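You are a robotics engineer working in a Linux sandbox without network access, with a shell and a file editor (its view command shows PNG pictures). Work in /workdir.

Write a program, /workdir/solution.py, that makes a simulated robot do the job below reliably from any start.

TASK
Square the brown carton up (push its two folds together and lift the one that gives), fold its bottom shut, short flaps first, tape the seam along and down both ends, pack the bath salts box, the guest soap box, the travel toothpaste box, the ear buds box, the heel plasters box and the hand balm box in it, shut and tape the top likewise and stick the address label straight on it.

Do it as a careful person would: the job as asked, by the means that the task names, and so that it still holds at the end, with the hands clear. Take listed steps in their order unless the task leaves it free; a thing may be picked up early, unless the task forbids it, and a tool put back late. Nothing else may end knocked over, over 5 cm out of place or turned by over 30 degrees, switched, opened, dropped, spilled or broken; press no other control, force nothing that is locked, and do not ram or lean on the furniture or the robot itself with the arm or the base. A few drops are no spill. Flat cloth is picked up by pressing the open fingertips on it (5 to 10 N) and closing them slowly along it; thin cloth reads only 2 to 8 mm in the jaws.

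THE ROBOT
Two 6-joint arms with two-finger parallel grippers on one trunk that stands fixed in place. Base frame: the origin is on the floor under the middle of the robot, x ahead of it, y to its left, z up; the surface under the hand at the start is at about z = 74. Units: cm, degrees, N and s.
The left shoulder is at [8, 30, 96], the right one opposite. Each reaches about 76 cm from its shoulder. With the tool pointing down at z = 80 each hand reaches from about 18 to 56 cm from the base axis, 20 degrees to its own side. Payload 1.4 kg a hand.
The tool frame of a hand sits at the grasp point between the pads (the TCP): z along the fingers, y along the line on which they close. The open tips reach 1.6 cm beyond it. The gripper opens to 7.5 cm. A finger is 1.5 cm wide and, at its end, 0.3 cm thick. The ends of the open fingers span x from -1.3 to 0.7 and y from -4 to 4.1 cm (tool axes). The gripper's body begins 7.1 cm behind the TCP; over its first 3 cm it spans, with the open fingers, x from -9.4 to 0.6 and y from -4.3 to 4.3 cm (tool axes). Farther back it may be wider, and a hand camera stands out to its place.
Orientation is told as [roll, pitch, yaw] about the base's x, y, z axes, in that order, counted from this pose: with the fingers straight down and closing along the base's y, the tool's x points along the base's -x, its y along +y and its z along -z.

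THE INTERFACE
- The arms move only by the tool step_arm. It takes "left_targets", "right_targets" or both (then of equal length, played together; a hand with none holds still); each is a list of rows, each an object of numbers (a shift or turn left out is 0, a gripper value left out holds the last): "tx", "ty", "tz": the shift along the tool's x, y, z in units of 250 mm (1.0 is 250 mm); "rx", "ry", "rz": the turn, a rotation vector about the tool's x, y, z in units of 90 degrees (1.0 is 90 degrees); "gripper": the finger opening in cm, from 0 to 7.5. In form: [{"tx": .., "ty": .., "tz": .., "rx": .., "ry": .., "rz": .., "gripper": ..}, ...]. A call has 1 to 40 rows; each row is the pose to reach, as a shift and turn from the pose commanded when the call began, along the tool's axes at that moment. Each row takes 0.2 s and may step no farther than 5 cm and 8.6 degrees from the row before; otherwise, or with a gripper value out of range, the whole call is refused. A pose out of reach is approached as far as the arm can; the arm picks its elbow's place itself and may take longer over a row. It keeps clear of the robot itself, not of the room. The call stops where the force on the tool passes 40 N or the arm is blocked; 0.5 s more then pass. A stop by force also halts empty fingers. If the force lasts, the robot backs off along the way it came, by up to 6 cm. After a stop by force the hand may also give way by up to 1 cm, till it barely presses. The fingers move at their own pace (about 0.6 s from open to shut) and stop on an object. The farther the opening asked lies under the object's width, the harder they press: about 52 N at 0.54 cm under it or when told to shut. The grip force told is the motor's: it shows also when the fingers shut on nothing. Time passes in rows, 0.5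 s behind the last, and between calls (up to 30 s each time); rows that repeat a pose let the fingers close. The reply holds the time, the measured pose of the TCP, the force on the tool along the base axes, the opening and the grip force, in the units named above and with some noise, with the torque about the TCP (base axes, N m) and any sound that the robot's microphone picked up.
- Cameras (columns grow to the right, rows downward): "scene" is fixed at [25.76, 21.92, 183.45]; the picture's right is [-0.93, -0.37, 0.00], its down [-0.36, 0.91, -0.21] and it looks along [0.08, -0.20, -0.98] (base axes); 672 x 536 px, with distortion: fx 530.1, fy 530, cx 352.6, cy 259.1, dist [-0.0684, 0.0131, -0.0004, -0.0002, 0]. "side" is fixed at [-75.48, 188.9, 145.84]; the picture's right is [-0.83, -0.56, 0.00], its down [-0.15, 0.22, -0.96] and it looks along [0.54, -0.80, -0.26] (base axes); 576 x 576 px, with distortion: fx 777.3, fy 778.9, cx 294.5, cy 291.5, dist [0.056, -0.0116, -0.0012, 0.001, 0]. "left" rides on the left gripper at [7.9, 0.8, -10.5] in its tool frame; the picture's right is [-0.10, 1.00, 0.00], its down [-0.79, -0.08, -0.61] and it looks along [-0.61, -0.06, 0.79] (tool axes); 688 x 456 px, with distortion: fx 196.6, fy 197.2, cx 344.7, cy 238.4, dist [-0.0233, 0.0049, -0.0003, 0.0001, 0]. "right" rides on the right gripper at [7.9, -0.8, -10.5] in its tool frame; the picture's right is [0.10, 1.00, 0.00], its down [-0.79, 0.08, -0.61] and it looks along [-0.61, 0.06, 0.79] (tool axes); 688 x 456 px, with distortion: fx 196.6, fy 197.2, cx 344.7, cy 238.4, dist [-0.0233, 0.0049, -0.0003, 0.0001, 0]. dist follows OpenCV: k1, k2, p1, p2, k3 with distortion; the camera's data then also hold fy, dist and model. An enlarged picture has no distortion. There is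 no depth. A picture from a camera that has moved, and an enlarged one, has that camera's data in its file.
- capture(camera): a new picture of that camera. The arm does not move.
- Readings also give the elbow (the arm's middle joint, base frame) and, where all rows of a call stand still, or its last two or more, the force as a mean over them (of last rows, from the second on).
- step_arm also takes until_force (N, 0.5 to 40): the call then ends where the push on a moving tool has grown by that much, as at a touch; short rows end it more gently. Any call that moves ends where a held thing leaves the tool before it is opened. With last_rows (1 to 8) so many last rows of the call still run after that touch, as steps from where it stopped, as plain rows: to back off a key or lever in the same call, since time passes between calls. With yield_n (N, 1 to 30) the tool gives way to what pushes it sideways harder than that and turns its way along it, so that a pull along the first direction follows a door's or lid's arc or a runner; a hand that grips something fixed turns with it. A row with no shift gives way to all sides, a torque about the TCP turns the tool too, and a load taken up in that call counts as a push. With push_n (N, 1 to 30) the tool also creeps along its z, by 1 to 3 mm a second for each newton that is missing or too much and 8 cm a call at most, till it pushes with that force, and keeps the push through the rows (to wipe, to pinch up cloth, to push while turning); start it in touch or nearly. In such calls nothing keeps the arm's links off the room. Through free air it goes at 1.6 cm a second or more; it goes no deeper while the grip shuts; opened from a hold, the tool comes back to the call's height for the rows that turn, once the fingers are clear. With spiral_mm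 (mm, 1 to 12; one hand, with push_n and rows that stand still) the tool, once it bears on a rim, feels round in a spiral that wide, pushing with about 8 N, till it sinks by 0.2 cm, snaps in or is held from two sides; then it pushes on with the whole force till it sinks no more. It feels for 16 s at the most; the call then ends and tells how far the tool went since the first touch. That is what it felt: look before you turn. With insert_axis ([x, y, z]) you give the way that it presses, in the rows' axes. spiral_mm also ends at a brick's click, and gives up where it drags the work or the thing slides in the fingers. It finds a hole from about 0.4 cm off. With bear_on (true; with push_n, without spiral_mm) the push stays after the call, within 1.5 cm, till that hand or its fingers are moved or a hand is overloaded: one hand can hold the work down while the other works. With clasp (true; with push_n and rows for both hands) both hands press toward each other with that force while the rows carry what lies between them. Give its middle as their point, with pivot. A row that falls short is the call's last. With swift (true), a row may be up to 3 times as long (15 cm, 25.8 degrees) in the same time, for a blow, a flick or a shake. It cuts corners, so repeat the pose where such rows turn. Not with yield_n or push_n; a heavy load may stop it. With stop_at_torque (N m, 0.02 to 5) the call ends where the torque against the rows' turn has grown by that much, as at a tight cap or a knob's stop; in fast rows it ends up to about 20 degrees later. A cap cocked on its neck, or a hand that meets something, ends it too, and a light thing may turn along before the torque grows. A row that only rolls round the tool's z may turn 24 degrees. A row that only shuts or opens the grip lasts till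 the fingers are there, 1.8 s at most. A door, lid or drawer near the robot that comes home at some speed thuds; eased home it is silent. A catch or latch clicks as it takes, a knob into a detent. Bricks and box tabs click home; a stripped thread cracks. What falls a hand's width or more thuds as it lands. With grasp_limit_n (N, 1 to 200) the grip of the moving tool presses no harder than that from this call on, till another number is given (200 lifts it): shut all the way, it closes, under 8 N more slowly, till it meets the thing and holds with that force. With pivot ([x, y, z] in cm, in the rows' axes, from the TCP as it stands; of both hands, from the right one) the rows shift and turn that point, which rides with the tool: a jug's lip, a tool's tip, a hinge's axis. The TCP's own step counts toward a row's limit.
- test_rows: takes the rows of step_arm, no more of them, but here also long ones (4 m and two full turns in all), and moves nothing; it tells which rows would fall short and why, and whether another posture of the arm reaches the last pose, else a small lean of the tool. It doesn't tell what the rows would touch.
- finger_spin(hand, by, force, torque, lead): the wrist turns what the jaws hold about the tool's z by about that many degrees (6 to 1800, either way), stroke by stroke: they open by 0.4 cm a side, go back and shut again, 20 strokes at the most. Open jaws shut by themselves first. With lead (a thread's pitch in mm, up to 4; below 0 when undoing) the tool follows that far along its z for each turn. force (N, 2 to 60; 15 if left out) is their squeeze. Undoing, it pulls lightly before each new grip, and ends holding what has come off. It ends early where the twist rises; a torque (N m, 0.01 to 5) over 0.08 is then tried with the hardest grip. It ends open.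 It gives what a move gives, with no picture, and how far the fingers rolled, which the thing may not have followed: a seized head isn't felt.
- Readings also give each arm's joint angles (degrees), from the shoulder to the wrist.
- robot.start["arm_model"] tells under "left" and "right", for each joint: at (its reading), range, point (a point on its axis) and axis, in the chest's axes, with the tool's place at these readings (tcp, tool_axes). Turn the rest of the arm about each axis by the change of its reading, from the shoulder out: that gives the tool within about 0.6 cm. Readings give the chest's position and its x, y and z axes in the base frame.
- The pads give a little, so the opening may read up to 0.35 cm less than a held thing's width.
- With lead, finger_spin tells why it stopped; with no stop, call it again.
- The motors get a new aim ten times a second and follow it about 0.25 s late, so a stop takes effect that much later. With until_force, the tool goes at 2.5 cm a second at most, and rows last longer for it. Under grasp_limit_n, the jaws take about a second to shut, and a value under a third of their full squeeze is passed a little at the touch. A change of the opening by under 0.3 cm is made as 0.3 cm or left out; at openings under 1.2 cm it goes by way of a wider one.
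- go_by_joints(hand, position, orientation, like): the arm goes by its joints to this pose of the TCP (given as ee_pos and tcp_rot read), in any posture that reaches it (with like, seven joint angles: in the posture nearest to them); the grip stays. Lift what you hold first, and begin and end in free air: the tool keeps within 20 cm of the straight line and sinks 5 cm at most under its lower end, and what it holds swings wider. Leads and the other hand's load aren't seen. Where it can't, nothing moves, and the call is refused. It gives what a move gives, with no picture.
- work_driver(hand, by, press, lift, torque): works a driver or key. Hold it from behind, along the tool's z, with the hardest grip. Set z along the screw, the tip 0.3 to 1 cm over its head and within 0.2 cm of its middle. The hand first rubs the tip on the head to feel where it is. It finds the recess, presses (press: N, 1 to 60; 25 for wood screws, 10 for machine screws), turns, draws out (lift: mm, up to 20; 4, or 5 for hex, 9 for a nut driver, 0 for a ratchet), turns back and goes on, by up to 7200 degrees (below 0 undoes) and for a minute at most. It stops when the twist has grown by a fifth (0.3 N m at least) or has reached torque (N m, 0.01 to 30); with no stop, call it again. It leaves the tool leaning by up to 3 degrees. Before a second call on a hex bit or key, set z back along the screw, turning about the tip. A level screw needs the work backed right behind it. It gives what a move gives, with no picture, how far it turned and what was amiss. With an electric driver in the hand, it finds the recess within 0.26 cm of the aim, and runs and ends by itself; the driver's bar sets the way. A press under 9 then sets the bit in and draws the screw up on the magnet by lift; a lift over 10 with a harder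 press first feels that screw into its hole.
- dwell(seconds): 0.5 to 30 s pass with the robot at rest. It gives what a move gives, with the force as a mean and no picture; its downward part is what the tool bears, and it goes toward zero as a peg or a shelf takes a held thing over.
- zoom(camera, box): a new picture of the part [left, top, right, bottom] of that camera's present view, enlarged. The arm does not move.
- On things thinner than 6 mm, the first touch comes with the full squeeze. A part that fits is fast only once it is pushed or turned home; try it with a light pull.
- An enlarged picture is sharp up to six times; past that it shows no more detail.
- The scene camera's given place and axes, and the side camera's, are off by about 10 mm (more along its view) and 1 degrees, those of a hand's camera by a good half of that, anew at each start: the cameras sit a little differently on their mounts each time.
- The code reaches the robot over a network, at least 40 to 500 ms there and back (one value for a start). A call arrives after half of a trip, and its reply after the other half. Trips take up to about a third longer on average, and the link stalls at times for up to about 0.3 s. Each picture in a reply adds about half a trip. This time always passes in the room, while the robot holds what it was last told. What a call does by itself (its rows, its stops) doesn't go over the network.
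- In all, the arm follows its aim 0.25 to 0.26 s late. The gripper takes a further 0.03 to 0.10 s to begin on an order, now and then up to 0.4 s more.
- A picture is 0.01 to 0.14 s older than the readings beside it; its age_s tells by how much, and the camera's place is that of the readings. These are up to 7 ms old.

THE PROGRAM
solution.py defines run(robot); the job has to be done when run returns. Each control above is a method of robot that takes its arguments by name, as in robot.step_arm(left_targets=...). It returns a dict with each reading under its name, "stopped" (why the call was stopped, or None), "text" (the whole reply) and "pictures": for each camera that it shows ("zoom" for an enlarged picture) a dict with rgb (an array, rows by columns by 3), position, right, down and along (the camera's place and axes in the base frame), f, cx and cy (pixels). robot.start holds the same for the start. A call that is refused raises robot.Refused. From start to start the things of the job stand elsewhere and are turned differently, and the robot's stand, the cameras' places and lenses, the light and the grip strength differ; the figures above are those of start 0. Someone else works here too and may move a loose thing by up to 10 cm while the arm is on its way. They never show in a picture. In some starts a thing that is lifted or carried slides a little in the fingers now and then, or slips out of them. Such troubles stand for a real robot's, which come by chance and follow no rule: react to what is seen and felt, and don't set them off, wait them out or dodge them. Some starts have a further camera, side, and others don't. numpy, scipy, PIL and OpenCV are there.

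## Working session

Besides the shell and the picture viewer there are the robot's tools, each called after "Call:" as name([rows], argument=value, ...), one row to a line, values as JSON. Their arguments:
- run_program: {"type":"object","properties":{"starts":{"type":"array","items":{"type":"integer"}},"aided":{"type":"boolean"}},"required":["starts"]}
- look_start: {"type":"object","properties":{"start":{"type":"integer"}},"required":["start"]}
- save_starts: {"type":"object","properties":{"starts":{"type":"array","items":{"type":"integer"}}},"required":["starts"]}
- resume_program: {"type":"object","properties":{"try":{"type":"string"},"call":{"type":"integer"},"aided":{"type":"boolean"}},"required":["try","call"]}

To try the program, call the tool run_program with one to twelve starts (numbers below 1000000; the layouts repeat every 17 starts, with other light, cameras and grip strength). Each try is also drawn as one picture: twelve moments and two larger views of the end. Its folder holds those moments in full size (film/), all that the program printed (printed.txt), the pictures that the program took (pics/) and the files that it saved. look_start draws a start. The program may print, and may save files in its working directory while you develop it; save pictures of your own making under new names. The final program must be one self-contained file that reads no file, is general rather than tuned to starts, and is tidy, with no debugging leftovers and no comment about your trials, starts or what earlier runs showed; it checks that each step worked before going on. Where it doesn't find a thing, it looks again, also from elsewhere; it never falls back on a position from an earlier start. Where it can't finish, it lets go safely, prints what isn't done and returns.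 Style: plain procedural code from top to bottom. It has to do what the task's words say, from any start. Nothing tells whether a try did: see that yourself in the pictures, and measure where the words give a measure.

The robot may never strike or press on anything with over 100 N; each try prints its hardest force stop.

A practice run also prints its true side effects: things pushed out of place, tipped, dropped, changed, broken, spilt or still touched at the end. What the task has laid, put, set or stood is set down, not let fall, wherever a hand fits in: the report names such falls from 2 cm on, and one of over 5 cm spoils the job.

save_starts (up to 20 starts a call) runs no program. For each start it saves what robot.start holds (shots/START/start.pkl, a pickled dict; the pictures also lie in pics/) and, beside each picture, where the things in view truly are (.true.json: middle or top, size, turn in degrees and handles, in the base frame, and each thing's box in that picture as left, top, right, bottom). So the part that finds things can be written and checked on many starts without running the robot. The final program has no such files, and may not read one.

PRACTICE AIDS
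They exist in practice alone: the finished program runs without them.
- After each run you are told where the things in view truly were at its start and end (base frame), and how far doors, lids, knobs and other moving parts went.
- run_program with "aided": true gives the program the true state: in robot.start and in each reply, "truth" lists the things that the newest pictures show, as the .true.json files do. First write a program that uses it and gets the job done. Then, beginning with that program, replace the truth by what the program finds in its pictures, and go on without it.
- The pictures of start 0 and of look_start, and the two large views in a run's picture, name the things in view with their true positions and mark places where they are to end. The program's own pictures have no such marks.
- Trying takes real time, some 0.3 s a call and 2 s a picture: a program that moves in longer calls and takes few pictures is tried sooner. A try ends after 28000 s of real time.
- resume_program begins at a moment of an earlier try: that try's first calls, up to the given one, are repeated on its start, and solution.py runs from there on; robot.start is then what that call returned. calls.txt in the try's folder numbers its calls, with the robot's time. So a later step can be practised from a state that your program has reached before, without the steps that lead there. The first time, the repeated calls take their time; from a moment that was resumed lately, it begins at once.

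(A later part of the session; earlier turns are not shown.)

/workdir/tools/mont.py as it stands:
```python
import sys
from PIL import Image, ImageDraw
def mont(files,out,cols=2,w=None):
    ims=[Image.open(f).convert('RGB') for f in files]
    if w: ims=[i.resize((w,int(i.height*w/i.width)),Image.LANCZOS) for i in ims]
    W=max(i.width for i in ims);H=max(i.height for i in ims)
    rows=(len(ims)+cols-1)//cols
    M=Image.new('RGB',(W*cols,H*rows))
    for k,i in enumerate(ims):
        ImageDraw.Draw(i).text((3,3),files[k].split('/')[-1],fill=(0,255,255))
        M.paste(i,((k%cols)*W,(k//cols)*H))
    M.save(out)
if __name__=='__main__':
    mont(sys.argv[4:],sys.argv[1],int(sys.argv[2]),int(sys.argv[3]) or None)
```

```bash
cd /workdir && cat src/fold.py; cat exp/e30.py; cat build.py
```

```text
# ---------------------------------------------------------------- folding flaps

TIP_BALL = vec(-0.2, 0, 1.1)
FORK, SPREAD = 3.5, 6.5
BREAK_ANGLES = (0, 15, 30, 45, 60, 75, 90)
BREAK_REACH = (6.0, 6.0, 6.2, 6.3, 6.0, 5.6, 5.3)
INTO_PINCH, OVER_FLAP = -1.2 * Z, 3.0 * Z


def with_tip(pose, push, tip=TIP_BALL):
    """The same pose, pushing with the fingertips."""
    return placed(point_of(pose, tip), pose[1], tip, push)


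def facing(face):
    pair = SHORT_FACES if face in SHORT_FACES else LONG_FACES
    return pair[face == pair[0]]


def outward(face):
    return S.pose["carton"][1] @ wall_frame(face, S.shear)[1]


def seam_direction():
    """The way that the tape runs: along the carton, from the robot's right to its left."""
    along = S.pose["carton"][1][:, 0]
    return along * np.sign(along[1])


def faces_for_hands(pair):
    """The face of a pair that lies on each hand's side."""
    left = max(pair, key=lambda face: outward(face)[1])
    return {"left": left, "right": facing(left)}


def note_flaps(pair, end, angle):
    S.flaps.update({(face, end): angle for face in pair})
    note_carton(S.pose["carton"], S.shear)


def flap_spot(face, end, angle, reach=None):
    """Where the middle of the fingertips lies when they touch a flap's outer face, and that face's normal."""
    pose = compose(S.pose["carton"], flap_frame(face, end, angle, S.shear))
    reach = np.interp(angle, BREAK_ANGLES, BREAK_REACH) if reach is None else reach
    return point_of(pose, vec(0, reach, 0.6 + WALL / 2)), pose[1][:, 2]


def folded_with(face, end):
    """A flap and those that it comes to lie on."""
    return [(face, end)] + [(short, end) for short in SHORT_FACES if face in LONG_FACES]


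def flap_blocks(face, end, angle):
    return blocks_at(S.pose["carton"], [flap_block(face, end, angle, S.shear)])


def touches(hand, spot, normal, touched, blocks, rival, R=ORIENTATIONS, opening=0.0):
    """All poses with the fingertips at a spot on some blocks' face, and their margins."""
    R = R[R[:, :, 2] @ normal < -0.25]
    poses = spot - R @ TIP_BALL, R
    return poses, np.minimum(margin(hand, poses, hand_balls(opening, 1.0), blocks, rival),
                             3 * clearance(moved(hand_balls(opening, -1.0), poses), touched))


def ghost(spot, out):
    """Balls about where a hand will be that reaches for a spot from outside and above."""
    return np.array([(*(spot + d * unit(out + 1.5 * Z)), d / 3) for d in (1, 4, 8, 12)])


def push_flap(hand, face, end, path, tip, holding):
    """Fold a flap as hard as it takes, while the other hand backs the light carton."""
    helper, out = other(hand), outward(face)
    push, held = 4.0 if face in SHORT_FACES else 6.0, where(helper)[0]
    for pose, angle in zip(path[1:], BREAK_ANGLES[1:]):
        normal = flap_spot(face, end, angle)[1]
        for _ in range(4):
            move(**{hand: [with_tip(pose, -push * normal, tip)], helper: [with_tip(holding, push * (normal @ out) * out)]}, step=1.0)
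            slid = (where(helper)[0] - held) @ out
            lag = (point_of(where(hand), tip) - point_of(pose, tip) - slid * out) @ normal + 0.08 * push
            fl(f"{angle} push {push:.1f} lag {lag:.1f} slid {slid:.1f}")
            push = np.clip(push + 1.8 * (lag - 0.4), 2.0, 18.0)
            if lag < 1.0:
                break


def fork_tip(flip):
    return vec(-0.2, flip * (FORK / 2 + 0.15), 1.3)


def fork_options(hand, face, end, angle, flip, rival):
    """Poses in which the open fingers straddle a flap at this angle and the outer one bears on it, and their margins."""
    slant, lean = grid(range(-60, 61, 6), range(-40, 1, 8) if angle else [0])
    c, s = cos_sin(slant)
    R = S.pose["carton"][1] @ flap_frame(face, end, lean)[1] @ tool(vec(s, -c, 0), flip * Z)
    spot, normal = flap_spot(face, end, angle)
    poses = spot - 0.3 * normal - R @ fork_tip(flip), R
    margins = margin(hand, poses, hand_balls(FORK), room(*folded_with(face, end)), rival)
    return poses, margins if angle else np.minimum(margins, slack(hand, shifted(poses, OVER_FLAP)) / 6 + 0.5)


def plan_fork(hand, face, end, rival):
    """The pinch of a flap, the poses that fold it with the outer finger, and their least margin."""
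    plans = [smoothest(hand, [fork_options(hand, face, end, angle, flip, rival) for angle in BREAK_ANGLES]) for flip in (1, -1)]
    path, least = max(plans, key=lambda plan: plan[1])
    return shifted(path[0], (FORK / 2 - 0.15 - WALL / 2) * outward(face) + INTO_PINCH), path, least


def fork_flap(hand, face, end, path, holding):
    """Let go of a pinched flap and fold it."""
    fingers(**{hand: FORK})
    move(**{hand: path[:1]}, step=1.0)
    push_flap(hand, face, end, path, fork_tip(np.sign(path[0][1][:, 1] @ outward(face))), holding)


def plan_short_breaks(end):
    """For each hand the pinch of its short flap and the poses that fold it, and the least margin."""
    faces = faces_for_hands(SHORT_FACES)
    rival = ghost(flap_spot(faces["right"], end, 0)[0], np.zeros(3))
    pinch, paths, margins = {}, {}, {}
    for hand in ("left", "right", "left"):
        pinch[hand], paths[hand], margins[hand] = plan_fork(hand, faces[hand], end, rival)
        rival = body_balls(hand, pinch[hand], hand_balls(0))
    return pinch, paths, min(margins.values())


def break_short_flaps(end):
    """Fold the short flaps for the first time, each while the other is pinched, which keeps the carton square."""
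    faces = faces_for_hands(SHORT_FACES)
    note_carton(S.pose["carton"])
    pinch, paths, least = plan_short_breaks(end)
    print("break short", least.round(1), *[desc(h, paths[h][k]) for h in HANDS for k in (0, -1)])
    for hand in HANDS:
        go(hand, shifted(pinch[hand], OVER_FLAP - INTO_PINCH))
    fingers(left=5, right=5)
    move([pinch["left"]], [pinch["right"]], step=1.0)
    for hand in HANDS:
        fingers(5, **{hand: 0 for hand in HANDS})
        fork_flap(hand, faces[hand], end, paths[hand], pinch[other(hand)])
        move(**{hand: paths[hand][:1:-1] + [pinch[hand]] * (hand == "left"), other(hand): [pinch[other(hand)]]}, step=1.5)
    fingers(left=FORK)
    lift(OVER_FLAP - INTO_PINCH, *HANDS)
    note_flaps(SHORT_FACES, end, 30.0)


OVERBEND = (-5, 30, 60, 90, 120, 148)


def plan_overbend(end):
    """For each hand the poses that press its short flap deep into the carton, and the least margin."""
    faces = faces_for_hands(SHORT_FACES)
    blocks = room(*[(face, end) for face in SHORT_FACES])
    rivals = [ghost(flap_spot(faces["right"], end, angle)[0], outward(faces["right"])) for angle in OVERBEND]
    paths, margins = {}, {}
    for hand in ("left", "right", "left"):
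        face = faces[hand]
        paths[hand], margins[hand] = smoothest(hand, [
            touches(hand, *flap_spot(face, end, angle, 5.0 + 2 * (angle < 0)), flap_blocks(face, end, max(angle, 30)), blocks, rival)
            for angle, rival in zip(OVERBEND, rivals)])
        rivals = [body_balls(hand, pose, hand_balls(0, 1.0)) for pose in paths[hand]]
    return paths, min(margins.values())


def overbend_short_flaps(end):
    """Press both short flaps in so far and so long that they spring back to about level."""
    faces = faces_for_hands(SHORT_FACES)
    paths, least = plan_overbend(end)
    print("overbend", least.round(1), *[desc(h, paths[h][k]) for h in HANDS for k in (0, -1)])
    fingers(left=0, right=0)
    for hand in HANDS:
        go(hand, paths[hand][0])
    move(**{hand: [with_tip(pose, -min(3, angle / 30) * flap_spot(faces[hand], end, angle)[1])
                   for pose, angle in zip(paths[hand], OVERBEND)] for hand in HANDS}, step=1.0)
    rest(20); fl("held")
    move(**{hand: paths[hand][:0:-1] for hand in HANDS}, step=1.5)
    note_flaps(SHORT_FACES, end, 90.0)


def side_touches(spot, normal, touched, blocks, rival):
    """The right hand touches a long side with both fingers, side by side, so that the carton cannot swivel."""
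    R = aim(heading_of(seam_direction()) - 90, np.arange(30, 80, 5), np.zeros(10))
    return touches("right", spot, normal, touched, blocks, rival, R, SPREAD)


def plan_long_breaks(end):
    """The left hand's pinch and poses for the far flap, the right one's for the near flap and wall, and the least margin."""
    faces = faces_for_hands(LONG_FACES)
    far, near = faces["left"], faces["right"]
    stop, out = flap_spot(near, end, 0, -0.8)
    pinch, far_path, least = plan_fork("left", far, end, ghost(stop, 3 * out))
    rival = body_balls("left", pinch, hand_balls(0))
    blocks = room(*folded_with(near, end))
    near_path, also = smoothest("right", [side_touches(*flap_spot(near, end, angle), flap_blocks(near, end, max(angle, 0)), blocks, rival)
                                          for angle in (-30, *BREAK_ANGLES)])
    blocks = room("walls", *folded_with(near, end))
    backing, third = smoothest("right", [side_touches(stop + d * out, out, room(), blocks, rival) for d in (2.5, 0)])
    return pinch, far_path, near_path, backing, min(least, also, third)


def break_long_flaps(end):
    """Fold each long flap down and hold it till its crease gives; they spring back about half way."""
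    faces = faces_for_hands(LONG_FACES)
    pinch, far_path, near_path, backing, least = plan_long_breaks(end)
    print("break long", least.round(1), desc("left", pinch), desc("left", far_path[-1]), desc("right", near_path[1]), desc("right", near_path[-1]), desc("right", backing[1]))
    fingers(left=5, right=SPREAD)
    go("left", shifted(pinch, OVER_FLAP - INTO_PINCH))
    go("right", near_path[0])
    move([pinch], step=1.0)
    fingers(5, left=0)
    move(right=near_path[1:2], step=0.8)
    push_flap("right", faces["right"], end, near_path[1:], TIP_BALL, pinch)
    move([pinch], [with_tip(near_path[-1], -10 * Z)]); fl("down"); snap("bn", S.pose["carton"][0] + 3 * Z, 50)
    rest(15)
    move(right=near_path[::-1] + backing[:1], step=1.5); fl("back")
    move(right=backing[1:], step=0.8)
    fork_flap("left", faces["left"], end, far_path, backing[1])
    move([with_tip(far_path[-1], -10 * Z)], backing[:1]); fl("down"); snap("bf", S.pose["carton"][0] + 3 * Z, 50)
    rest(15)
    move(far_path[:1:-1] + [shifted(far_path[2], 5 * Z)], step=1.5)
    note_flaps(LONG_FACES, end, 45.0)


def pinches(depth, alongs=(0.0,)):
    """Ways to pinch a flap, in its own frame: anywhere along it, slanted within its plane and either way round."""
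    along, slant, flip = grid(alongs, range(-60, 61, 6), (1, -1))
    c, s = cos_sin(slant)
    return vec(along, FLAP - depth, 0), tool(vec(s, -c, 0), vec(0, 0, flip))


def carry_by_short_flaps(end, target):
    """Pinch both short flaps, set the carton down at a pose and pull it square."""
    faces = faces_for_hands(SHORT_FACES)
    start, grips, paths = S.pose["carton"], pinches(1.3), {}
    flaps = lambda hand, t: compose(between(start, target, t), flap_frame(faces[hand], end, 0, S.shear + t * (91 - S.shear)))
    for hand in HANDS:
        own = [one for name, blocks in carton_parts(S.flaps).items() if name != (faces[hand], end) for one in blocks]
        first = compose(flaps(hand, 0), grips)
        margins = np.minimum.reduce([margin(hand, first, hand_balls(5), room((faces[hand], end))), slack(hand, shifted(first, OVER_FLAP - INTO_PINCH)) / 6,
                             margin(hand, compose(flaps(hand, 1), grips), hand_balls(3), room(*CARTON_PARTS) + blocks_at(target, own))])
        k = np.argmax(np.minimum(margins, 2.5) - abs(grips[1][:, 0, 2]))
        paths[hand] = [shifted(compose(flaps(hand, t), pick(grips, k)), 0.5 * Z * (0 < t < 1)) for t in np.linspace(0, 1, 7)]
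    for hand in HANDS:
        go(hand, shifted(paths[hand][0], OVER_FLAP - INTO_PINCH))
    fingers(left=5, right=5)
    move(**{hand: paths[hand][:1] for hand in HANDS}, step=1.0)
    fingers(5, left=0, right=0)
    move(**paths, step=1.0, hold=2)
    fingers(left=4, right=4)
    lift(OVER_FLAP - INTO_PINCH, *HANDS)
    note_carton(target)
def main():
    break_long_flaps('bottom'); true_carton(tag='broken')
#!/usr/bin/env python3
"""build.py exp.py [checkpoint.pkl] -> solution.py (dev build)"""
import sys, os, pickle, base64
parts = [p.strip() for p in open('src/ORDER').read().split()]
src = ''.join(open(f'src/{p}.py').read() for p in parts) + open('src/dev.py').read()
resume = 'None'
if len(sys.argv) > 2:
    raw = open(sys.argv[2], 'rb').read()
    n = pickle.loads(raw)[0]
    print('resume', os.path.dirname(sys.argv[2]), 'call', n)
    resume = f'__import__("base64").b64decode({base64.b64encode(raw)!r})'
src += '\n\n' + open(sys.argv[1]).read()
src += f'''

def run(robot):
    resume = {resume}
    dev_begin(robot, resume)
    if not resume:
        dev_cams(robot)
    try:
        main()
    except Exception:
        traceback.print_exc(file=__import__("sys").stdout)
    checkpoint("end")
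'''
open('solution.py', 'w').write(src)
compile(src, 'solution.py', 'exec')
```

```bash
cd /workdir && ls runs exp tmp old/src1 | head -150; cat tools/last.sh; ls start0 start0/pics
```

```text
exp:
e1.py
e10.py
e11.py
e12.py
e13.py
e14.py
e15.py
e16.py
e17.py
e18.py
e19.py
e2.py
e20.py
e21.py
e22.py
e23.py
e24.py
e25.py
e26.py
e27.py
e28.py
e29.py
e3.py
e30.py
e4.py
e5.py
e6.py
e7.py
e8.py
e9.py

old/src1:
ORDER
dev.py
kin.py
motion.py
plan.py
shapes.py

runs:
002_start5
003_start5
004_start5
005_start12
006_start3
006_start5
006_start9
007_start3
008_start5
009_start5
010_start5
011_start5
012_start5
013_start5
014_start5
015_start5
016_start5
017_start5
018_start5
019_start5
020_start5
021_start5
022_start5
023_start5
024_start5
025_start5
026_start5
027_start5
028_start5
029_start5
030_start5
031_start5
032_start5
033_start5
034_start5
035_start5
036_start20
036_start5
037_start5
038_start5
039_start5
040_start5
041_start5
042_start5

tmp:
a.png
b.png
c.png
cal3.pkl
cal5.pkl
cal9.pkl
m0.png
m12.png
m6.png
o.py
t.py
#!/bin/bash
# last.sh cols width pattern : montage of the last run's snapshots
P=$(ls -d /workdir/runs/* | sort -V | tail -1); python3 /workdir/tools/mont.py /workdir/tmp/a.png ${1:-2} ${2:-0} $(ls -tr $P/s_${3:-}*.png | sort -V)
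start0:
pics

start0/pics:
000_left.json
000_left.png
000_right.json
000_right.png
000_scene.json
000_scene.png
000_side.json
000_side.png
```

View /workdir/start0/pics/000_scene.png

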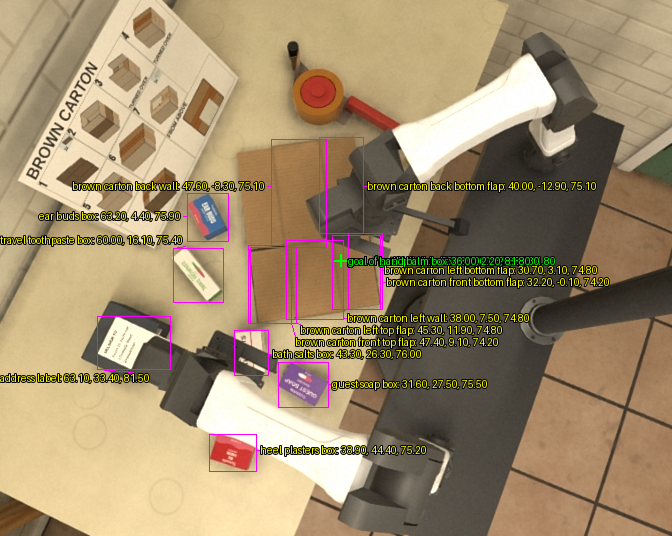

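```bash
cd /workdir && grep -l -i "gun" exp/*.py; grep -n "ROLLER" -A45 old/src1/dev.py | sed -n 1,80p; for r in 016 017 018 019 020 021; do echo $r; ls runs/${r}_start5 | tr '\n' ' '; echo; done
```

```text
exp/e1.py
exp/e10.py
exp/e11.py
exp/e12.py
exp/e13.py
exp/e2.py
166:ROLLER = vec(14.17, -5.05, 0)
167-def gun_axes(s, beta):
168-    c, n = cs(beta)
169-    gx = -(n * s + c * Z); gy = -c * s + n * Z
170-    return np.column_stack([gx, gy, np.cross(gx, gy)])
171-def gun_pose(roller, G, F=np.zeros(3)):
172-    gp, gR = S.grip
173:    return placed(roller, G @ gR, gR.T @ (ROLLER - gp), F)
174-def gun_truth(tag=''):
175-    t = S.robot.truth.get('red tape gun')
176-    p, R = where('right'); G = R @ S.grip[1].T; o = p - G @ S.grip[0]
177:    print(f"{S.robot.n} {tag} gun", t and (t['centre'], t['yaw'], t['tilt']), 'model', o.round(1), 'roller', (o + G @ ROLLER).round(1), 'F', force('right').round(0), 'gap', gap('right'))
178-def see(point, size=25):
179-    c = S.cams['scene']; u = project_dev(c, point)[0]
180-    w = size / np.linalg.norm(np.array(point) - c["position"]) * c["f"] / 2
181-    H, W = c["shape"]; u = np.clip(u, [w, w * 0.8], [W - w, H - w * 0.8])
182-    S.robot.zoom(camera='scene', box=[int(u[0] - w), int(u[1] - w * 0.8), int(u[0] + w), int(u[1] + w * 0.8)])
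183-def cam_pose(hand, eye, target, up):
184-    """tool pose that puts the hand camera at eye, with target ~25 deg above the picture centre (clear of the fingers)."""
185-    a = unit(target - eye); y = unit(np.cross(up, a))
186-    z = turn(y, 20) @ a
187-    R = tool(z, y)
188-    return eye - R @ vec(7.9, 0.8 * SIDE[hand], -10.5), R
189-def best_view(hand, eye, target):
190-    opts = []
191-    for a in range(0, 360, 10):
192-        d = unit(target - eye); e = unit(np.cross(d, [0.3, 0.2, 1]))
193-        P = cam_pose(hand, eye, target, turn(d, a) @ e)
194-        opts.append((min(slack(hand, P), 25) + 0.1 * min(P[0][2], 88), P))
195-    return max(opts, key=lambda o: o[0])[1]
196-def box_truth(refresh=True, tag=None):
197-    """centre and axes (e1 to the right wall, e2 to the front wall, e3 to the top) of the squared carton"""
198-    if refresh:
199-        S.robot.truth = {}
200-        for c in list(S.cams) + (list(HANDS) if refresh == 2 else []): S.robot.capture(camera=c)
201-    T = S.robot.truth; A = []; B = []
202-    W = {'left': vec(-11.17, 0, 0), 'right': vec(11.17, 0, 0), 'front': vec(0, 7.67, 0), 'back': vec(0, -7.67, 0)}
203-    if 'brown carton' in T: A.append(W['front']); B.append(T['brown carton']['centre'])
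204-    if 'brown carton inside' in T: A.append(vec(0, 0, -4.5)); B.append(T['brown carton inside']['top'])
205-    for w, p in W.items():
206-        if f'brown carton {w} wall' in T: A.append(p); B.append(T[f'brown carton {w} wall']['centre'])
207-        for e, s in (('top', 1), ('bottom', -1)):
208-            t = T.get(f'brown carton {w} {e} flap')
209-            if t: A.append(p + s * (4.7 if w in ('left', 'right') else 5.05) * Z); B.append(t['pivot'])
210-    A = np.array(A); B = np.array(B)
211-    R = Rotation.align_vectors(B - B.mean(0), A - A.mean(0))[0].as_matrix()
212-    O = B.mean(0) - R @ A.mean(0)
213-    if tag is not None:
214-        print(f"{S.robot.n} B {tag} O={O.round(1)} e1={R[:,0].round(2)} e3={R[:,2].round(2)} err={abs(A @ R.T + O - B).max():.1f} " +
215-              " ".join("".join(w[0] for w in k.split()[2:]) + f"={t['now']:.0f}" for k, t in sorted(T.items()) if 'now' in t))
216-    return O, R
217-def clasp_pose(O,a,e,side,ang,flip,F=0,out=0):
218-    inward=a*side
219-    R=tool(cs(ang)[0]*inward+cs(ang)[1]*e,np.cross(a,e))
220-    if ((R@X)@inward>0)!=flip: R=R@turn(Z,180)
221-    return tp(O-inward*(11.35+out),R,F*inward)
222-def tip(h0,h1,w0,to=None,F=7,snaps=True,sign=1):
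016
calls.txt ck_end.pkl film film.png pics printed.txt solution.py 
017
calls.txt ck_drawn.pkl ck_end.pkl ck_lifted.pkl ck_over.pkl film film.png pics printed.txt s_0.png s_1.png s_2.png s_3.png s_4.png solution.py 
018
calls.txt ck_end.pkl film film.png g.pkl pics printed.txt s_a.png s_b.png s_c.png s_d0.png s_d1.png s_d2.png solution.py 
019
calls.txt ck_end.pkl film film.png pics printed.txt s_0.png s_1.png s_2.png s_3.png solution.py 
020
calls.txt ck_end.pkl film film.png pics printed.txt s_0.png s_1.png s_2.png solution.py 
021
calls.txt ck_end.pkl film film.png pics printed.txt solution.py 
```

```bash
cd /workdir && cat exp/e10.py exp/e11.py exp/e12.py exp/e13.py; tail -20 runs/019_start5/printed.txt; tail -20 runs/020_start5/printed.txt; python3 tools/mont.py tmp/a.png 3 1800 runs/018_start5/s_*.png; python3 -c "
from PIL import Image; print(Image.open('tmp/a.png').size)"
```

```text
def main():
    dev_flaw(5)
    play({h:[S.sent[h]]*4 for h in HANDS},{'left':0,'right':5})
    t={'centre':[50.9,-45.2,76.9],'yaw':5.0}
    G=turn(Z,t['yaw']); o=np.array(t['centre'])
    S.grip=(vec(-6,-1.7,-0.6),aim(0,40))
    P=gun_pose(o+G@ROLLER,G)
    print(slack('right',P))
    swing_to('right',(P[0]+10*Z-3*X,P[1]))
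    move(right=[(P[0]-4*P[1]@Z,P[1]),P],step=1.5); settle(right=P[:2])
    snap('0',o,30,('scene','right'))
    fingers('right',0,6); see(where('right')[0]+8*X); gun_truth('grip')
    move(right=[(P[0]+12*Z,P[1])],step=1.5,hold=2); see(where('right')[0]+8*X); gun_truth('lifted'); print(S.robot.truth.get('red tape gun'))
    rest(3); gun_truth('lifted')
    snap('1',o+12*Z,40,('scene','side','right'))
    checkpoint('lifted')
    s=-X; G=gun_axes(s,45)
    P=gun_pose(vec(58,-12,82),G); print(slack('right',P))
    move(right=[gun_pose(vec(58,-25,92),G),P],hold=2); see(where('right')[0]+8*X); gun_truth('over');print(S.robot.truth.get('red tape gun'))
    snap('2',vec(55,-12,82),40,('scene','side','right'))
    RL=rpy(-20,-15,0)
    move([tp(vec(50,8,80),RL),tp(vec(50,8,75),RL,-12*Z)])
    checkpoint('over')
    move(right=[gun_pose(vec(58,-12,76.5),G),gun_pose(vec(58,-12,76.4),G,-5*Z)],step=0.7,hold=2); gun_truth('down'); print(S.now['text'][-600:])
    snap('3',vec(55,-12,78),30,('scene','side','right'))
    for x in (55,52,46,42):
        move(right=[gun_pose(vec(x,-12,76.4),G,-5*Z)],step=0.7,hold=2); gun_truth(x); carton_truth()
    snap('4',vec(50,-12,78),30,('scene','side','right'))
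    checkpoint('drawn')
    print(S.robot.truth.keys())
def main():
    move([tp(vec(40,25,95),rpy(-20,-15,0))])
    G=gun_axes(-X,45)
    move(right=[gun_pose(vec(43,-12,82),G),gun_pose(vec(52,-5,88),G)],hold=2); gun_truth()
    p,R=where('right'); G=R@S.grip[1].T; r=p+G@(ROLLER-S.grip[0])
    snap('a',r+2*Z,14)
    G=turn(Z,40)
    move(right=[gun_pose(vec(55,5,88),G)],hold=2); gun_truth()
    p,R=where('right'); G=R@S.grip[1].T; r=p+G@(ROLLER-S.grip[0])
    snap('b',r-2*X,14)
    G=turn(Z,75)
    move(right=[gun_pose(vec(45,15,100),G)],hold=2); gun_truth()
    p,R=where('right'); G=R@S.grip[1].T; r=p+G@(ROLLER-S.grip[0])
    snap('c',r-2*X,14)
    pickle.dump((p,R,G,r),open('g.pkl','wb'))
    move([tp(vec(30,40,95),rpy(-20,-15,0))])
    G=turn(Z,40)
    move(right=[gun_pose(vec(50,10,88),G)],hold=2); gun_truth()
    p,R=where('right'); G=R@S.grip[1].T; r=p+G@(ROLLER-S.grip[0])
    for k,e in enumerate((vec(-2,3,16),vec(-4,14,8),vec(6,12,8))):
        P=best_view('left',r+e,r); print(P[0],slack('left',P))
        swing_to('left',P); rest(0.5)
        close_up(f'd{k}','left',r+G@vec(-2,1.5,0),14)
def main():
    keys=set(S.now)
    for k,(beta,F,y) in enumerate(((45,14,-17),(65,10,-11),(20,10,-5),(45,22,-17))):
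        G=gun_axes(-X,beta)
        print(beta,F,slack('right',gun_pose(vec(60,y,76.5),G)),slack('right',gun_pose(vec(48,y,76.5),G)))
        move(right=[gun_pose(vec(60,y,80),G,4*Z)])
        move(right=[gun_pose(vec(60,y,76.5),G),gun_pose(vec(60,y,76.4),G,-F*Z)],step=0.7,hold=8); gun_truth('down')
        for x in (58,50):
            move(right=[gun_pose(vec(x,y,76.4),G,-F*Z)],step=0.5,hold=2); gun_truth(x)
            print([ (a,S.now[a]) for a in S.now if a not in keys and a not in('truth','text','pictures')], [l for l in S.now['text'].split('\n') if not l.startswith(('left','right','chest','clock','tru'))][:3])
        snap(f'{k}',vec(54,y,78),25,('scene','side'))
        move(right=[gun_pose(vec(50,y,81),G,4*Z)],step=1); gun_truth('up')
def main():
    gp,gR=S.grip
    S.load['right']=(4.5,gR.T@(vec(3,-0.5,0)-gp))
    RL=rpy(-45,-15,0)
    move([tp(vec(50,8,80),RL),tp(vec(44,13.5,80),RL),tp(vec(44,13.5,75),RL,-15*Z)])
    for k,(beta,F,y) in enumerate(((45,8,7),(45,15,7),(25,8,7))):
        G=gun_axes(turn(Z,10)@-X,beta)
        print(beta,F,slack('right',gun_pose(vec(54,y,76.5),G)),slack('right',gun_pose(vec(44,y,76.5),G)))
        move(right=[gun_pose(vec(53,y,80),G)],hold=2); gun_truth('air')
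        move(right=[gun_pose(vec(53,y,76.3),G),gun_pose(vec(53,y,76.2),G,-F*Z)],step=0.7,hold=8); gun_truth('down')
        for x in (51,45):
            move(right=[gun_pose(vec(x,y,76.2),G,-F*Z)],step=0.5,hold=2); gun_truth(x)
        move(right=[gun_pose(vec(43,y,80),G)],step=1); gun_truth('up')
        snap(f'{k}',vec(50,y,78),25,('scene','side'))
30 58 gun ([48.1, -12.2, 86.1], -2.0, 87) model [ 47.7 -11.6  86.2] roller [ 59.1 -12.3  76.3] F [2. 0. 0.] gap 2.18
[('left_mean force', [-1.08, 1.28, 15.22]), ('right_mean force', [2.48, 0.1, 0.75]), ("right joints allow a turn about the tool's z of", [20.0, -220.0])] []
31 50 gun ([40.5, -12.4, 86.2], -4.0, 86) model [ 39.9 -11.8  86.2] roller [ 51.2 -12.9  76.3] F [ 2. -2.  4.] gap 2.18
[('left_mean force', [-1.35, 1.38, 14.99]), ('right_mean force', [2.55, -1.34, 5.33]), ("right joints allow a turn about the tool's z of", [20.0, -200.0])] []
34 up gun ([39.0, -12.0, 89.7], -2.0, 90) model [ 38.7 -11.3  90.1] roller [ 48.7 -11.5  78.8] F [ -0.   0. -10.] gap 2.18
20 10 12.197086627697445 7.882963034980293
36 down gun ([60.0, -6.0, 91.4], -2.0, 90) model [60.1 -5.4 91.7] roller [60.4 -5.6 76.6] F [-5. -1. 10.] gap 2.18
37 58 gun ([59.5, -6.0, 91.4], -1.0, 90) model [59.4 -5.3 91.5] roller [60.4 -5.5 76.5] F [4. 0. 8.] gap 2.18
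[('left_mean force', [-1.52, 1.39, 15.06]), ('right_mean force', [6.2, 0.15, 8.83]), ("right joints allow a turn about the tool's z of", [10.0, -230.0])] []
38 50 gun ([52.2, -6.2, 91.4], -4.0, 88) model [52.  -5.6 91.4] roller [53.6 -6.2 76.4] F [ 5. -1.  7.] gap 2.18
[('left_mean force', [-1.75, 1.5, 14.72]), ('right_mean force', [5.15, -0.48, 6.52]), ("right joints allow a turn about the tool's z of", [0.0, -230.0])] []
41 up gun ([49.5, -6.1, 93.8], -5.0, 89) model [49.5 -5.3 94.4] roller [48.8 -5.5 79.4] F [ 5.  1. -6.] gap 2.18
45 22 31.298222093343625 28.287577891694724
43 down gun ([54.8, -19.1, 87.2], -9.0, 80) model [ 54.4 -18.7  86.5] roller [ 61.9 -21.1  73.7] F [ 1. -0.  9.] gap 2.35
44 58 gun ([53.7, -19.5, 87.1], -11.0, 79) model [ 53.2 -19.   86.3] roller [ 60.8 -21.8  73.7] F [8. 1. 4.] gap 2.35
[('left_mean force', [-1.53, 1.79, 14.35]), ('right_mean force', [8.44, 1.22, 2.9]), ("right joints allow a turn about the tool's z of", [30.0, -210.0])] []
45 50 gun ([46.2, -21.2, 87.1], -17.0, 76) model [ 45.6 -20.4  86.3] roller [ 52.9 -24.3  73.7] F [6. 0. 2.] gap 2.35
[('left_mean force', [-1.86, 1.6, 13.83]), ('right_mean force', [7.02, 0.69, 2.09]), ("right joints allow a turn about the tool's z of", [30.0, -210.0])] []
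48 up gun ([43.0, -18.7, 92.8], -8.0, 87) model [ 42.9 -17.3  93. ] roller [ 48.4 -17.6  79. ] F [-1. -0. -8.] gap 2.18
== checkpoint end at call 48 t=101.9
45 8 10.83902778589129 5.17656376875523
22 air gun ([46.4, 5.1, 93.1], 8.0, 88) model [46.2  5.8 93.6] roller [52.5  6.9 80. ] F [-4. -2. -3.] gap 2.18
23 down gun ([46.9, 5.3, 89.8], 8.0, 89) model [46.6  5.8 90. ] roller [53.   6.9 76.4] F [-0. -1.  6.] gap 2.18
24 51 gun ([45.7, 5.2, 89.6], 7.0, 88) model [45.3  5.8 89.8] roller [52.   6.9 76.4] F [4. 2. 2.] gap 2.18
25 45 gun ([39.7, 5.3, 89.6], 7.0, 88) model [39.2  5.8 89.7] roller [45.9  6.8 76.3] F [4. 0. 2.] gap 2.18
26 up gun ([36.8, 5.1, 92.5], 7.0, 88) model [36.6  5.7 93. ] roller [42.7  6.8 79.4] F [-0. -1. -8.] gap 2.18
45 15 10.83902778589129 5.17656376875523
29 air gun ([46.6, 5.4, 93.6], 8.0, 89) model [46.6  5.9 94.1] roller [53.   7.1 80.5] F [-4. -2. -4.] gap 2.18
30 down gun ([46.6, 5.5, 89.7], 8.0, 89) model [46.3  5.8 89.4] roller [52.5  6.7 75.7] F [-1. -1. 12.] gap 2.18
31 51 gun ([45.6, 5.2, 89.4], 8.0, 89) model [45.1  5.6 89. ] roller [51.6  6.4 75.5] F [3. 1. 8.] gap 2.19
32 45 gun ([39.8, 5.0, 89.3], 7.0, 89) model [39.2  5.3 88.9] roller [45.9  5.8 75.4] F [3. 1. 7.] gap 2.19
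33 up gun ([36.9, 4.9, 92.2], 8.0, 89) model [36.7  5.5 92.7] roller [42.7  6.4 79. ] F [ 2. -1. -5.] gap 2.18
25 8 8.238066494965878 1.8670630032103048
36 air gun ([51.2, 6.3, 94.9], 8.0, 90) model [51.3  6.8 95.6] roller [52.9  7.1 80.6] F [-7. -2. -5.] gap 2.18
37 down gun ([51.5, 6.4, 91.2], 8.0, 90) model [51.5  6.8 91.6] roller [52.9  7.  76.6] F [-1.  0.  5.] gap 2.18
38 51 gun ([50.8, 6.2, 91.1], 9.0, 90) model [50.5  6.8 91.5] roller [52.5  7.2 76.6] F [6. 1. 2.] gap 2.18
39 45 gun ([44.9, 6.2, 91.1], 9.0, 90) model [44.6  6.8 91.4] roller [46.6  7.1 76.5] F [4. 1. 3.] gap 2.18
40 up gun ([41.9, 5.8, 93.6], 6.0, 89) model [41.8  6.5 94.2] roller [43.   6.6 79.2] F [ 3.  1. -6.] gap 2.18
== checkpoint end at call 42 t=85.3
(5400, 2364)
```

View /workdir/tmp/a.png

```text
read_image /workdir/tmp/a.png failed: ret.returncode=1, ret.stderr=b'convert: the picture is 5400x2364 pixels; each side may be at most 4096\n'
```

```bash
cd /workdir && cat tools/mont.py; python3 tools/mont.py tmp/a.png 2 900 runs/018_start5/s_b.png runs/018_start5/s_d0.png runs/018_start5/s_d1.png runs/018_start5/s_d2.png; python3 -c "
from PIL import Image; print(Image.open('tmp/a.png').size)"
```

```text
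import sys
from PIL import Image, ImageDraw
def mont(files,out,cols=2,w=None):
    ims=[Image.open(f).convert('RGB') for f in files]
    if w: ims=[i.resize((w,int(i.height*w/i.width)),Image.LANCZOS) for i in ims]
    W=max(i.width for i in ims);H=max(i.height for i in ims)
    rows=(len(ims)+cols-1)//cols
    M=Image.new('RGB',(W*cols,H*rows))
    for k,i in enumerate(ims):
        ImageDraw.Draw(i).text((3,3),files[k].split('/')[-1],fill=(0,255,255))
        M.paste(i,((k%cols)*W,(k//cols)*H))
    M.save(out)
if __name__=='__main__':
    mont(sys.argv[4:],sys.argv[1],int(sys.argv[2]),int(sys.argv[3]) or None)
(1800, 1182)
```

View /workdir/tmp/a.png

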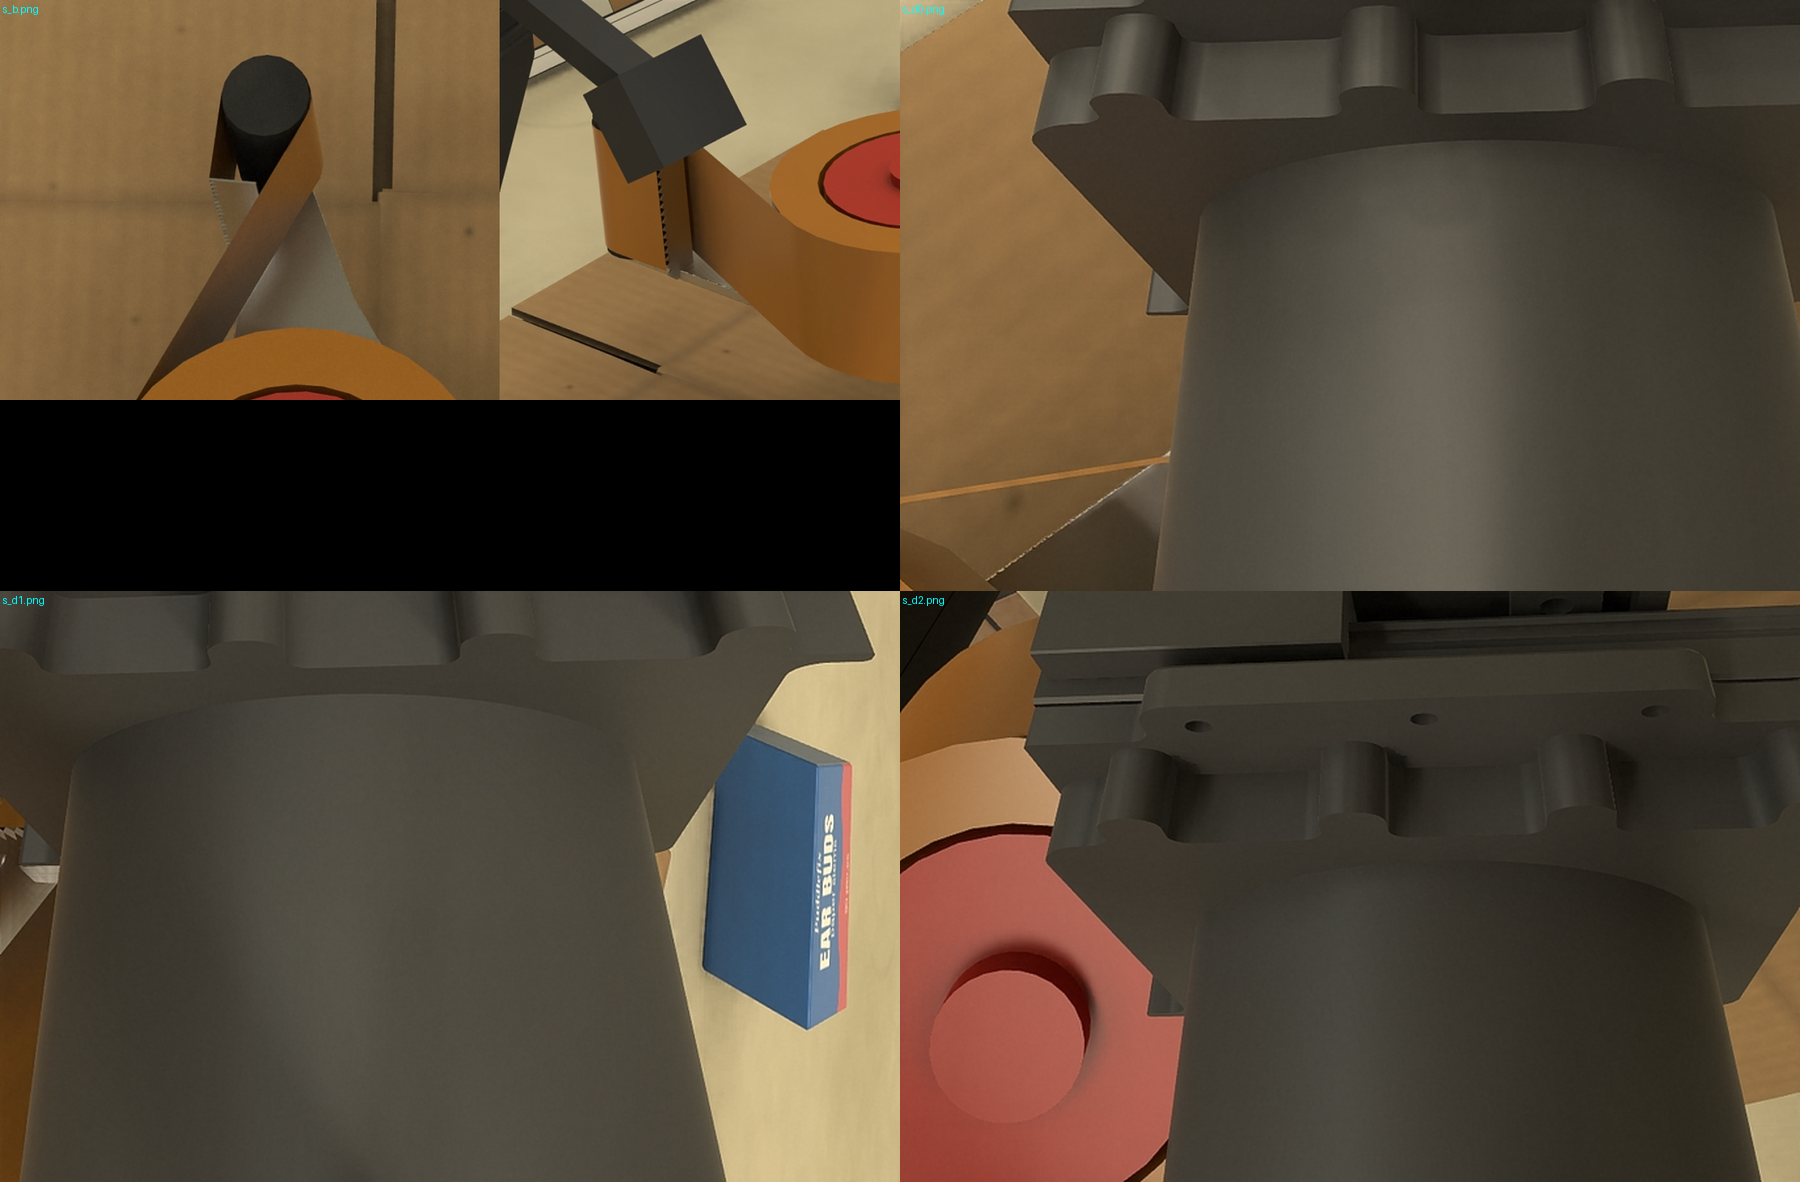

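```bash
cd /workdir && cut -c1-170 runs/042_start5/printed.txt | head -70; ls runs/042_start5; python3 tools/mont.py tmp/a.png 1 1200 runs/042_start5/s_*.png
```

```text
break long 1.8 (hd -56 lean 48 q [26. 24. 21.]) (hd -56 lean 48 q [12. 18. 15.]) (hd 34 lean 45 q [25.  2.  3.]) (hd 34 lean 45 q [13.  2.  3.]) (hd 34 lean 75 q [-53.   
121 15 push 6.0 lag -0.1 slid 0.5 bbf=2 bw=93 fbf=14 lbf=94 lw=87 rbf=90 rw=87 [37.5, -5.9, 86.7] -57.0 90
122 30 push 5.0 lag 1.1 slid -0.4 bbf=3 bw=93 fbf=11 lbf=94 lw=87 rbf=90 rw=87 [38.3, -5.4, 86.7] -56.0 90
123 30 push 6.3 lag 1.0 slid -0.3 bbf=3 bw=93 fbf=12 lbf=94 lw=87 rbf=90 rw=87 [38.4, -5.4, 86.7] -56.0 90
124 30 push 7.4 lag 1.1 slid -0.3 bbf=3 bw=93 fbf=12 lbf=94 lw=87 rbf=90 rw=87 [38.4, -5.4, 86.7] -56.0 90
125 30 push 8.6 lag 1.1 slid -0.2 bbf=3 bw=93 fbf=12 lbf=94 lw=87 rbf=90 rw=87 [38.4, -5.4, 86.7] -56.0 90
126 45 push 9.8 lag 0.7 slid -0.3 bbf=3 bw=93 fbf=7 lbf=94 lw=87 rbf=90 [38.4, -5.4, 86.6] -56.0 90
127 60 push 10.4 lag 0.1 slid -0.7 bbf=4 bw=93 fbf=9 ftf=-2 lbf=94 lw=87 rbf=90 [38.7, -5.1, 86.6] -56.0 90
128 75 push 9.8 lag -0.0 slid -1.6 bbf=5 bw=92 fbf=8 ftf=-10 lbf=94 lw=88 rbf=90 [39.6, -4.5, 86.6] -55.0 90
129 90 push 9.0 lag -0.5 slid -2.7 bbf=5 bw=93 fbf=6 ftf=-20 lbf=94 lw=87 rbf=90 [40.5, -3.8, 86.3] -55.0 89
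130 down bbf=5 bw=93 fbf=6 ftf=-20 lbf=94 lw=87 rbf=90 [40.5, -3.8, 86.3] -55.0 89
134 back bbf=4 bw=93 fbf=1 ftf=-6 lbf=94 lw=87 rbf=90 [39.6, -4.7, 86.7] -56.0 90
138 15 push 6.0 lag 0.2 slid 0.3 bbf=12 bw=92 fbf=1 ftf=-8 lbf=94 lw=88 rbf=90 [37.7, -5.9, 86.6] -56.0 89
139 30 push 5.6 lag 1.4 slid 0.2 bbf=12 bw=92 fbf=1 ftf=-8 lbf=94 lw=88 rbf=90 [37.7, -5.9, 86.6] -56.0 89
140 30 push 7.5 lag 1.2 slid 0.3 bbf=16 bw=92 fbf=1 ftf=-6 lbf=94 lw=88 rbf=90 [37.7, -5.9, 86.6] -56.0 90
141 30 push 8.9 lag 0.7 slid 0.3 bbf=23 bw=92 fbf=1 ftf=-6 lbf=94 lw=88 rbf=90 [37.6, -5.9, 86.6] -56.0 90
142 45 push 9.5 lag -0.2 slid 0.3 bbf=54 bw=92 fbf=1 ftf=-6 lbf=94 lw=88 rbf=90 [37.6, -5.9, 86.6] -56.0 90
143 60 push 8.5 lag -0.9 slid 0.2 bbf=77 bw=92 fbf=1 ftf=-6 lbf=94 lw=88 rbf=90 [37.6, -5.9, 86.6] -56.0 90
144 75 push 6.1 lag -1.0 slid 0.2 bbf=90 bw=91 fbf=1 ftf=-6 lbf=94 lw=89 rbf=90 [37.7, -5.9, 86.6] -56.0 90
145 90 push 3.6 lag 0.5 slid -0.1 bbf=90 bw=91 fbf=1 ftf=-6 lbf=94 lw=89 rbf=90 [37.7, -5.9, 86.6] -56.0 90
146 down bbf=90 bw=91 fbf=1 lbf=94 lw=89 rbf=90 rw=89 [37.7, -5.9, 86.6] -56.0 90
152 C broken O=[44.1 -1.7 86.6] hd=-56 e3=[ 0. -0. -1.] th=89 err=0.1 bb=53 fb=1 ft=-6 lb=94 rb=90
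== checkpoint end at call 152 t=265.0
calls.txt
ck_end.pkl
film
film.png
pics
printed.txt
s_bf.png
s_bn.png
solution.py
```

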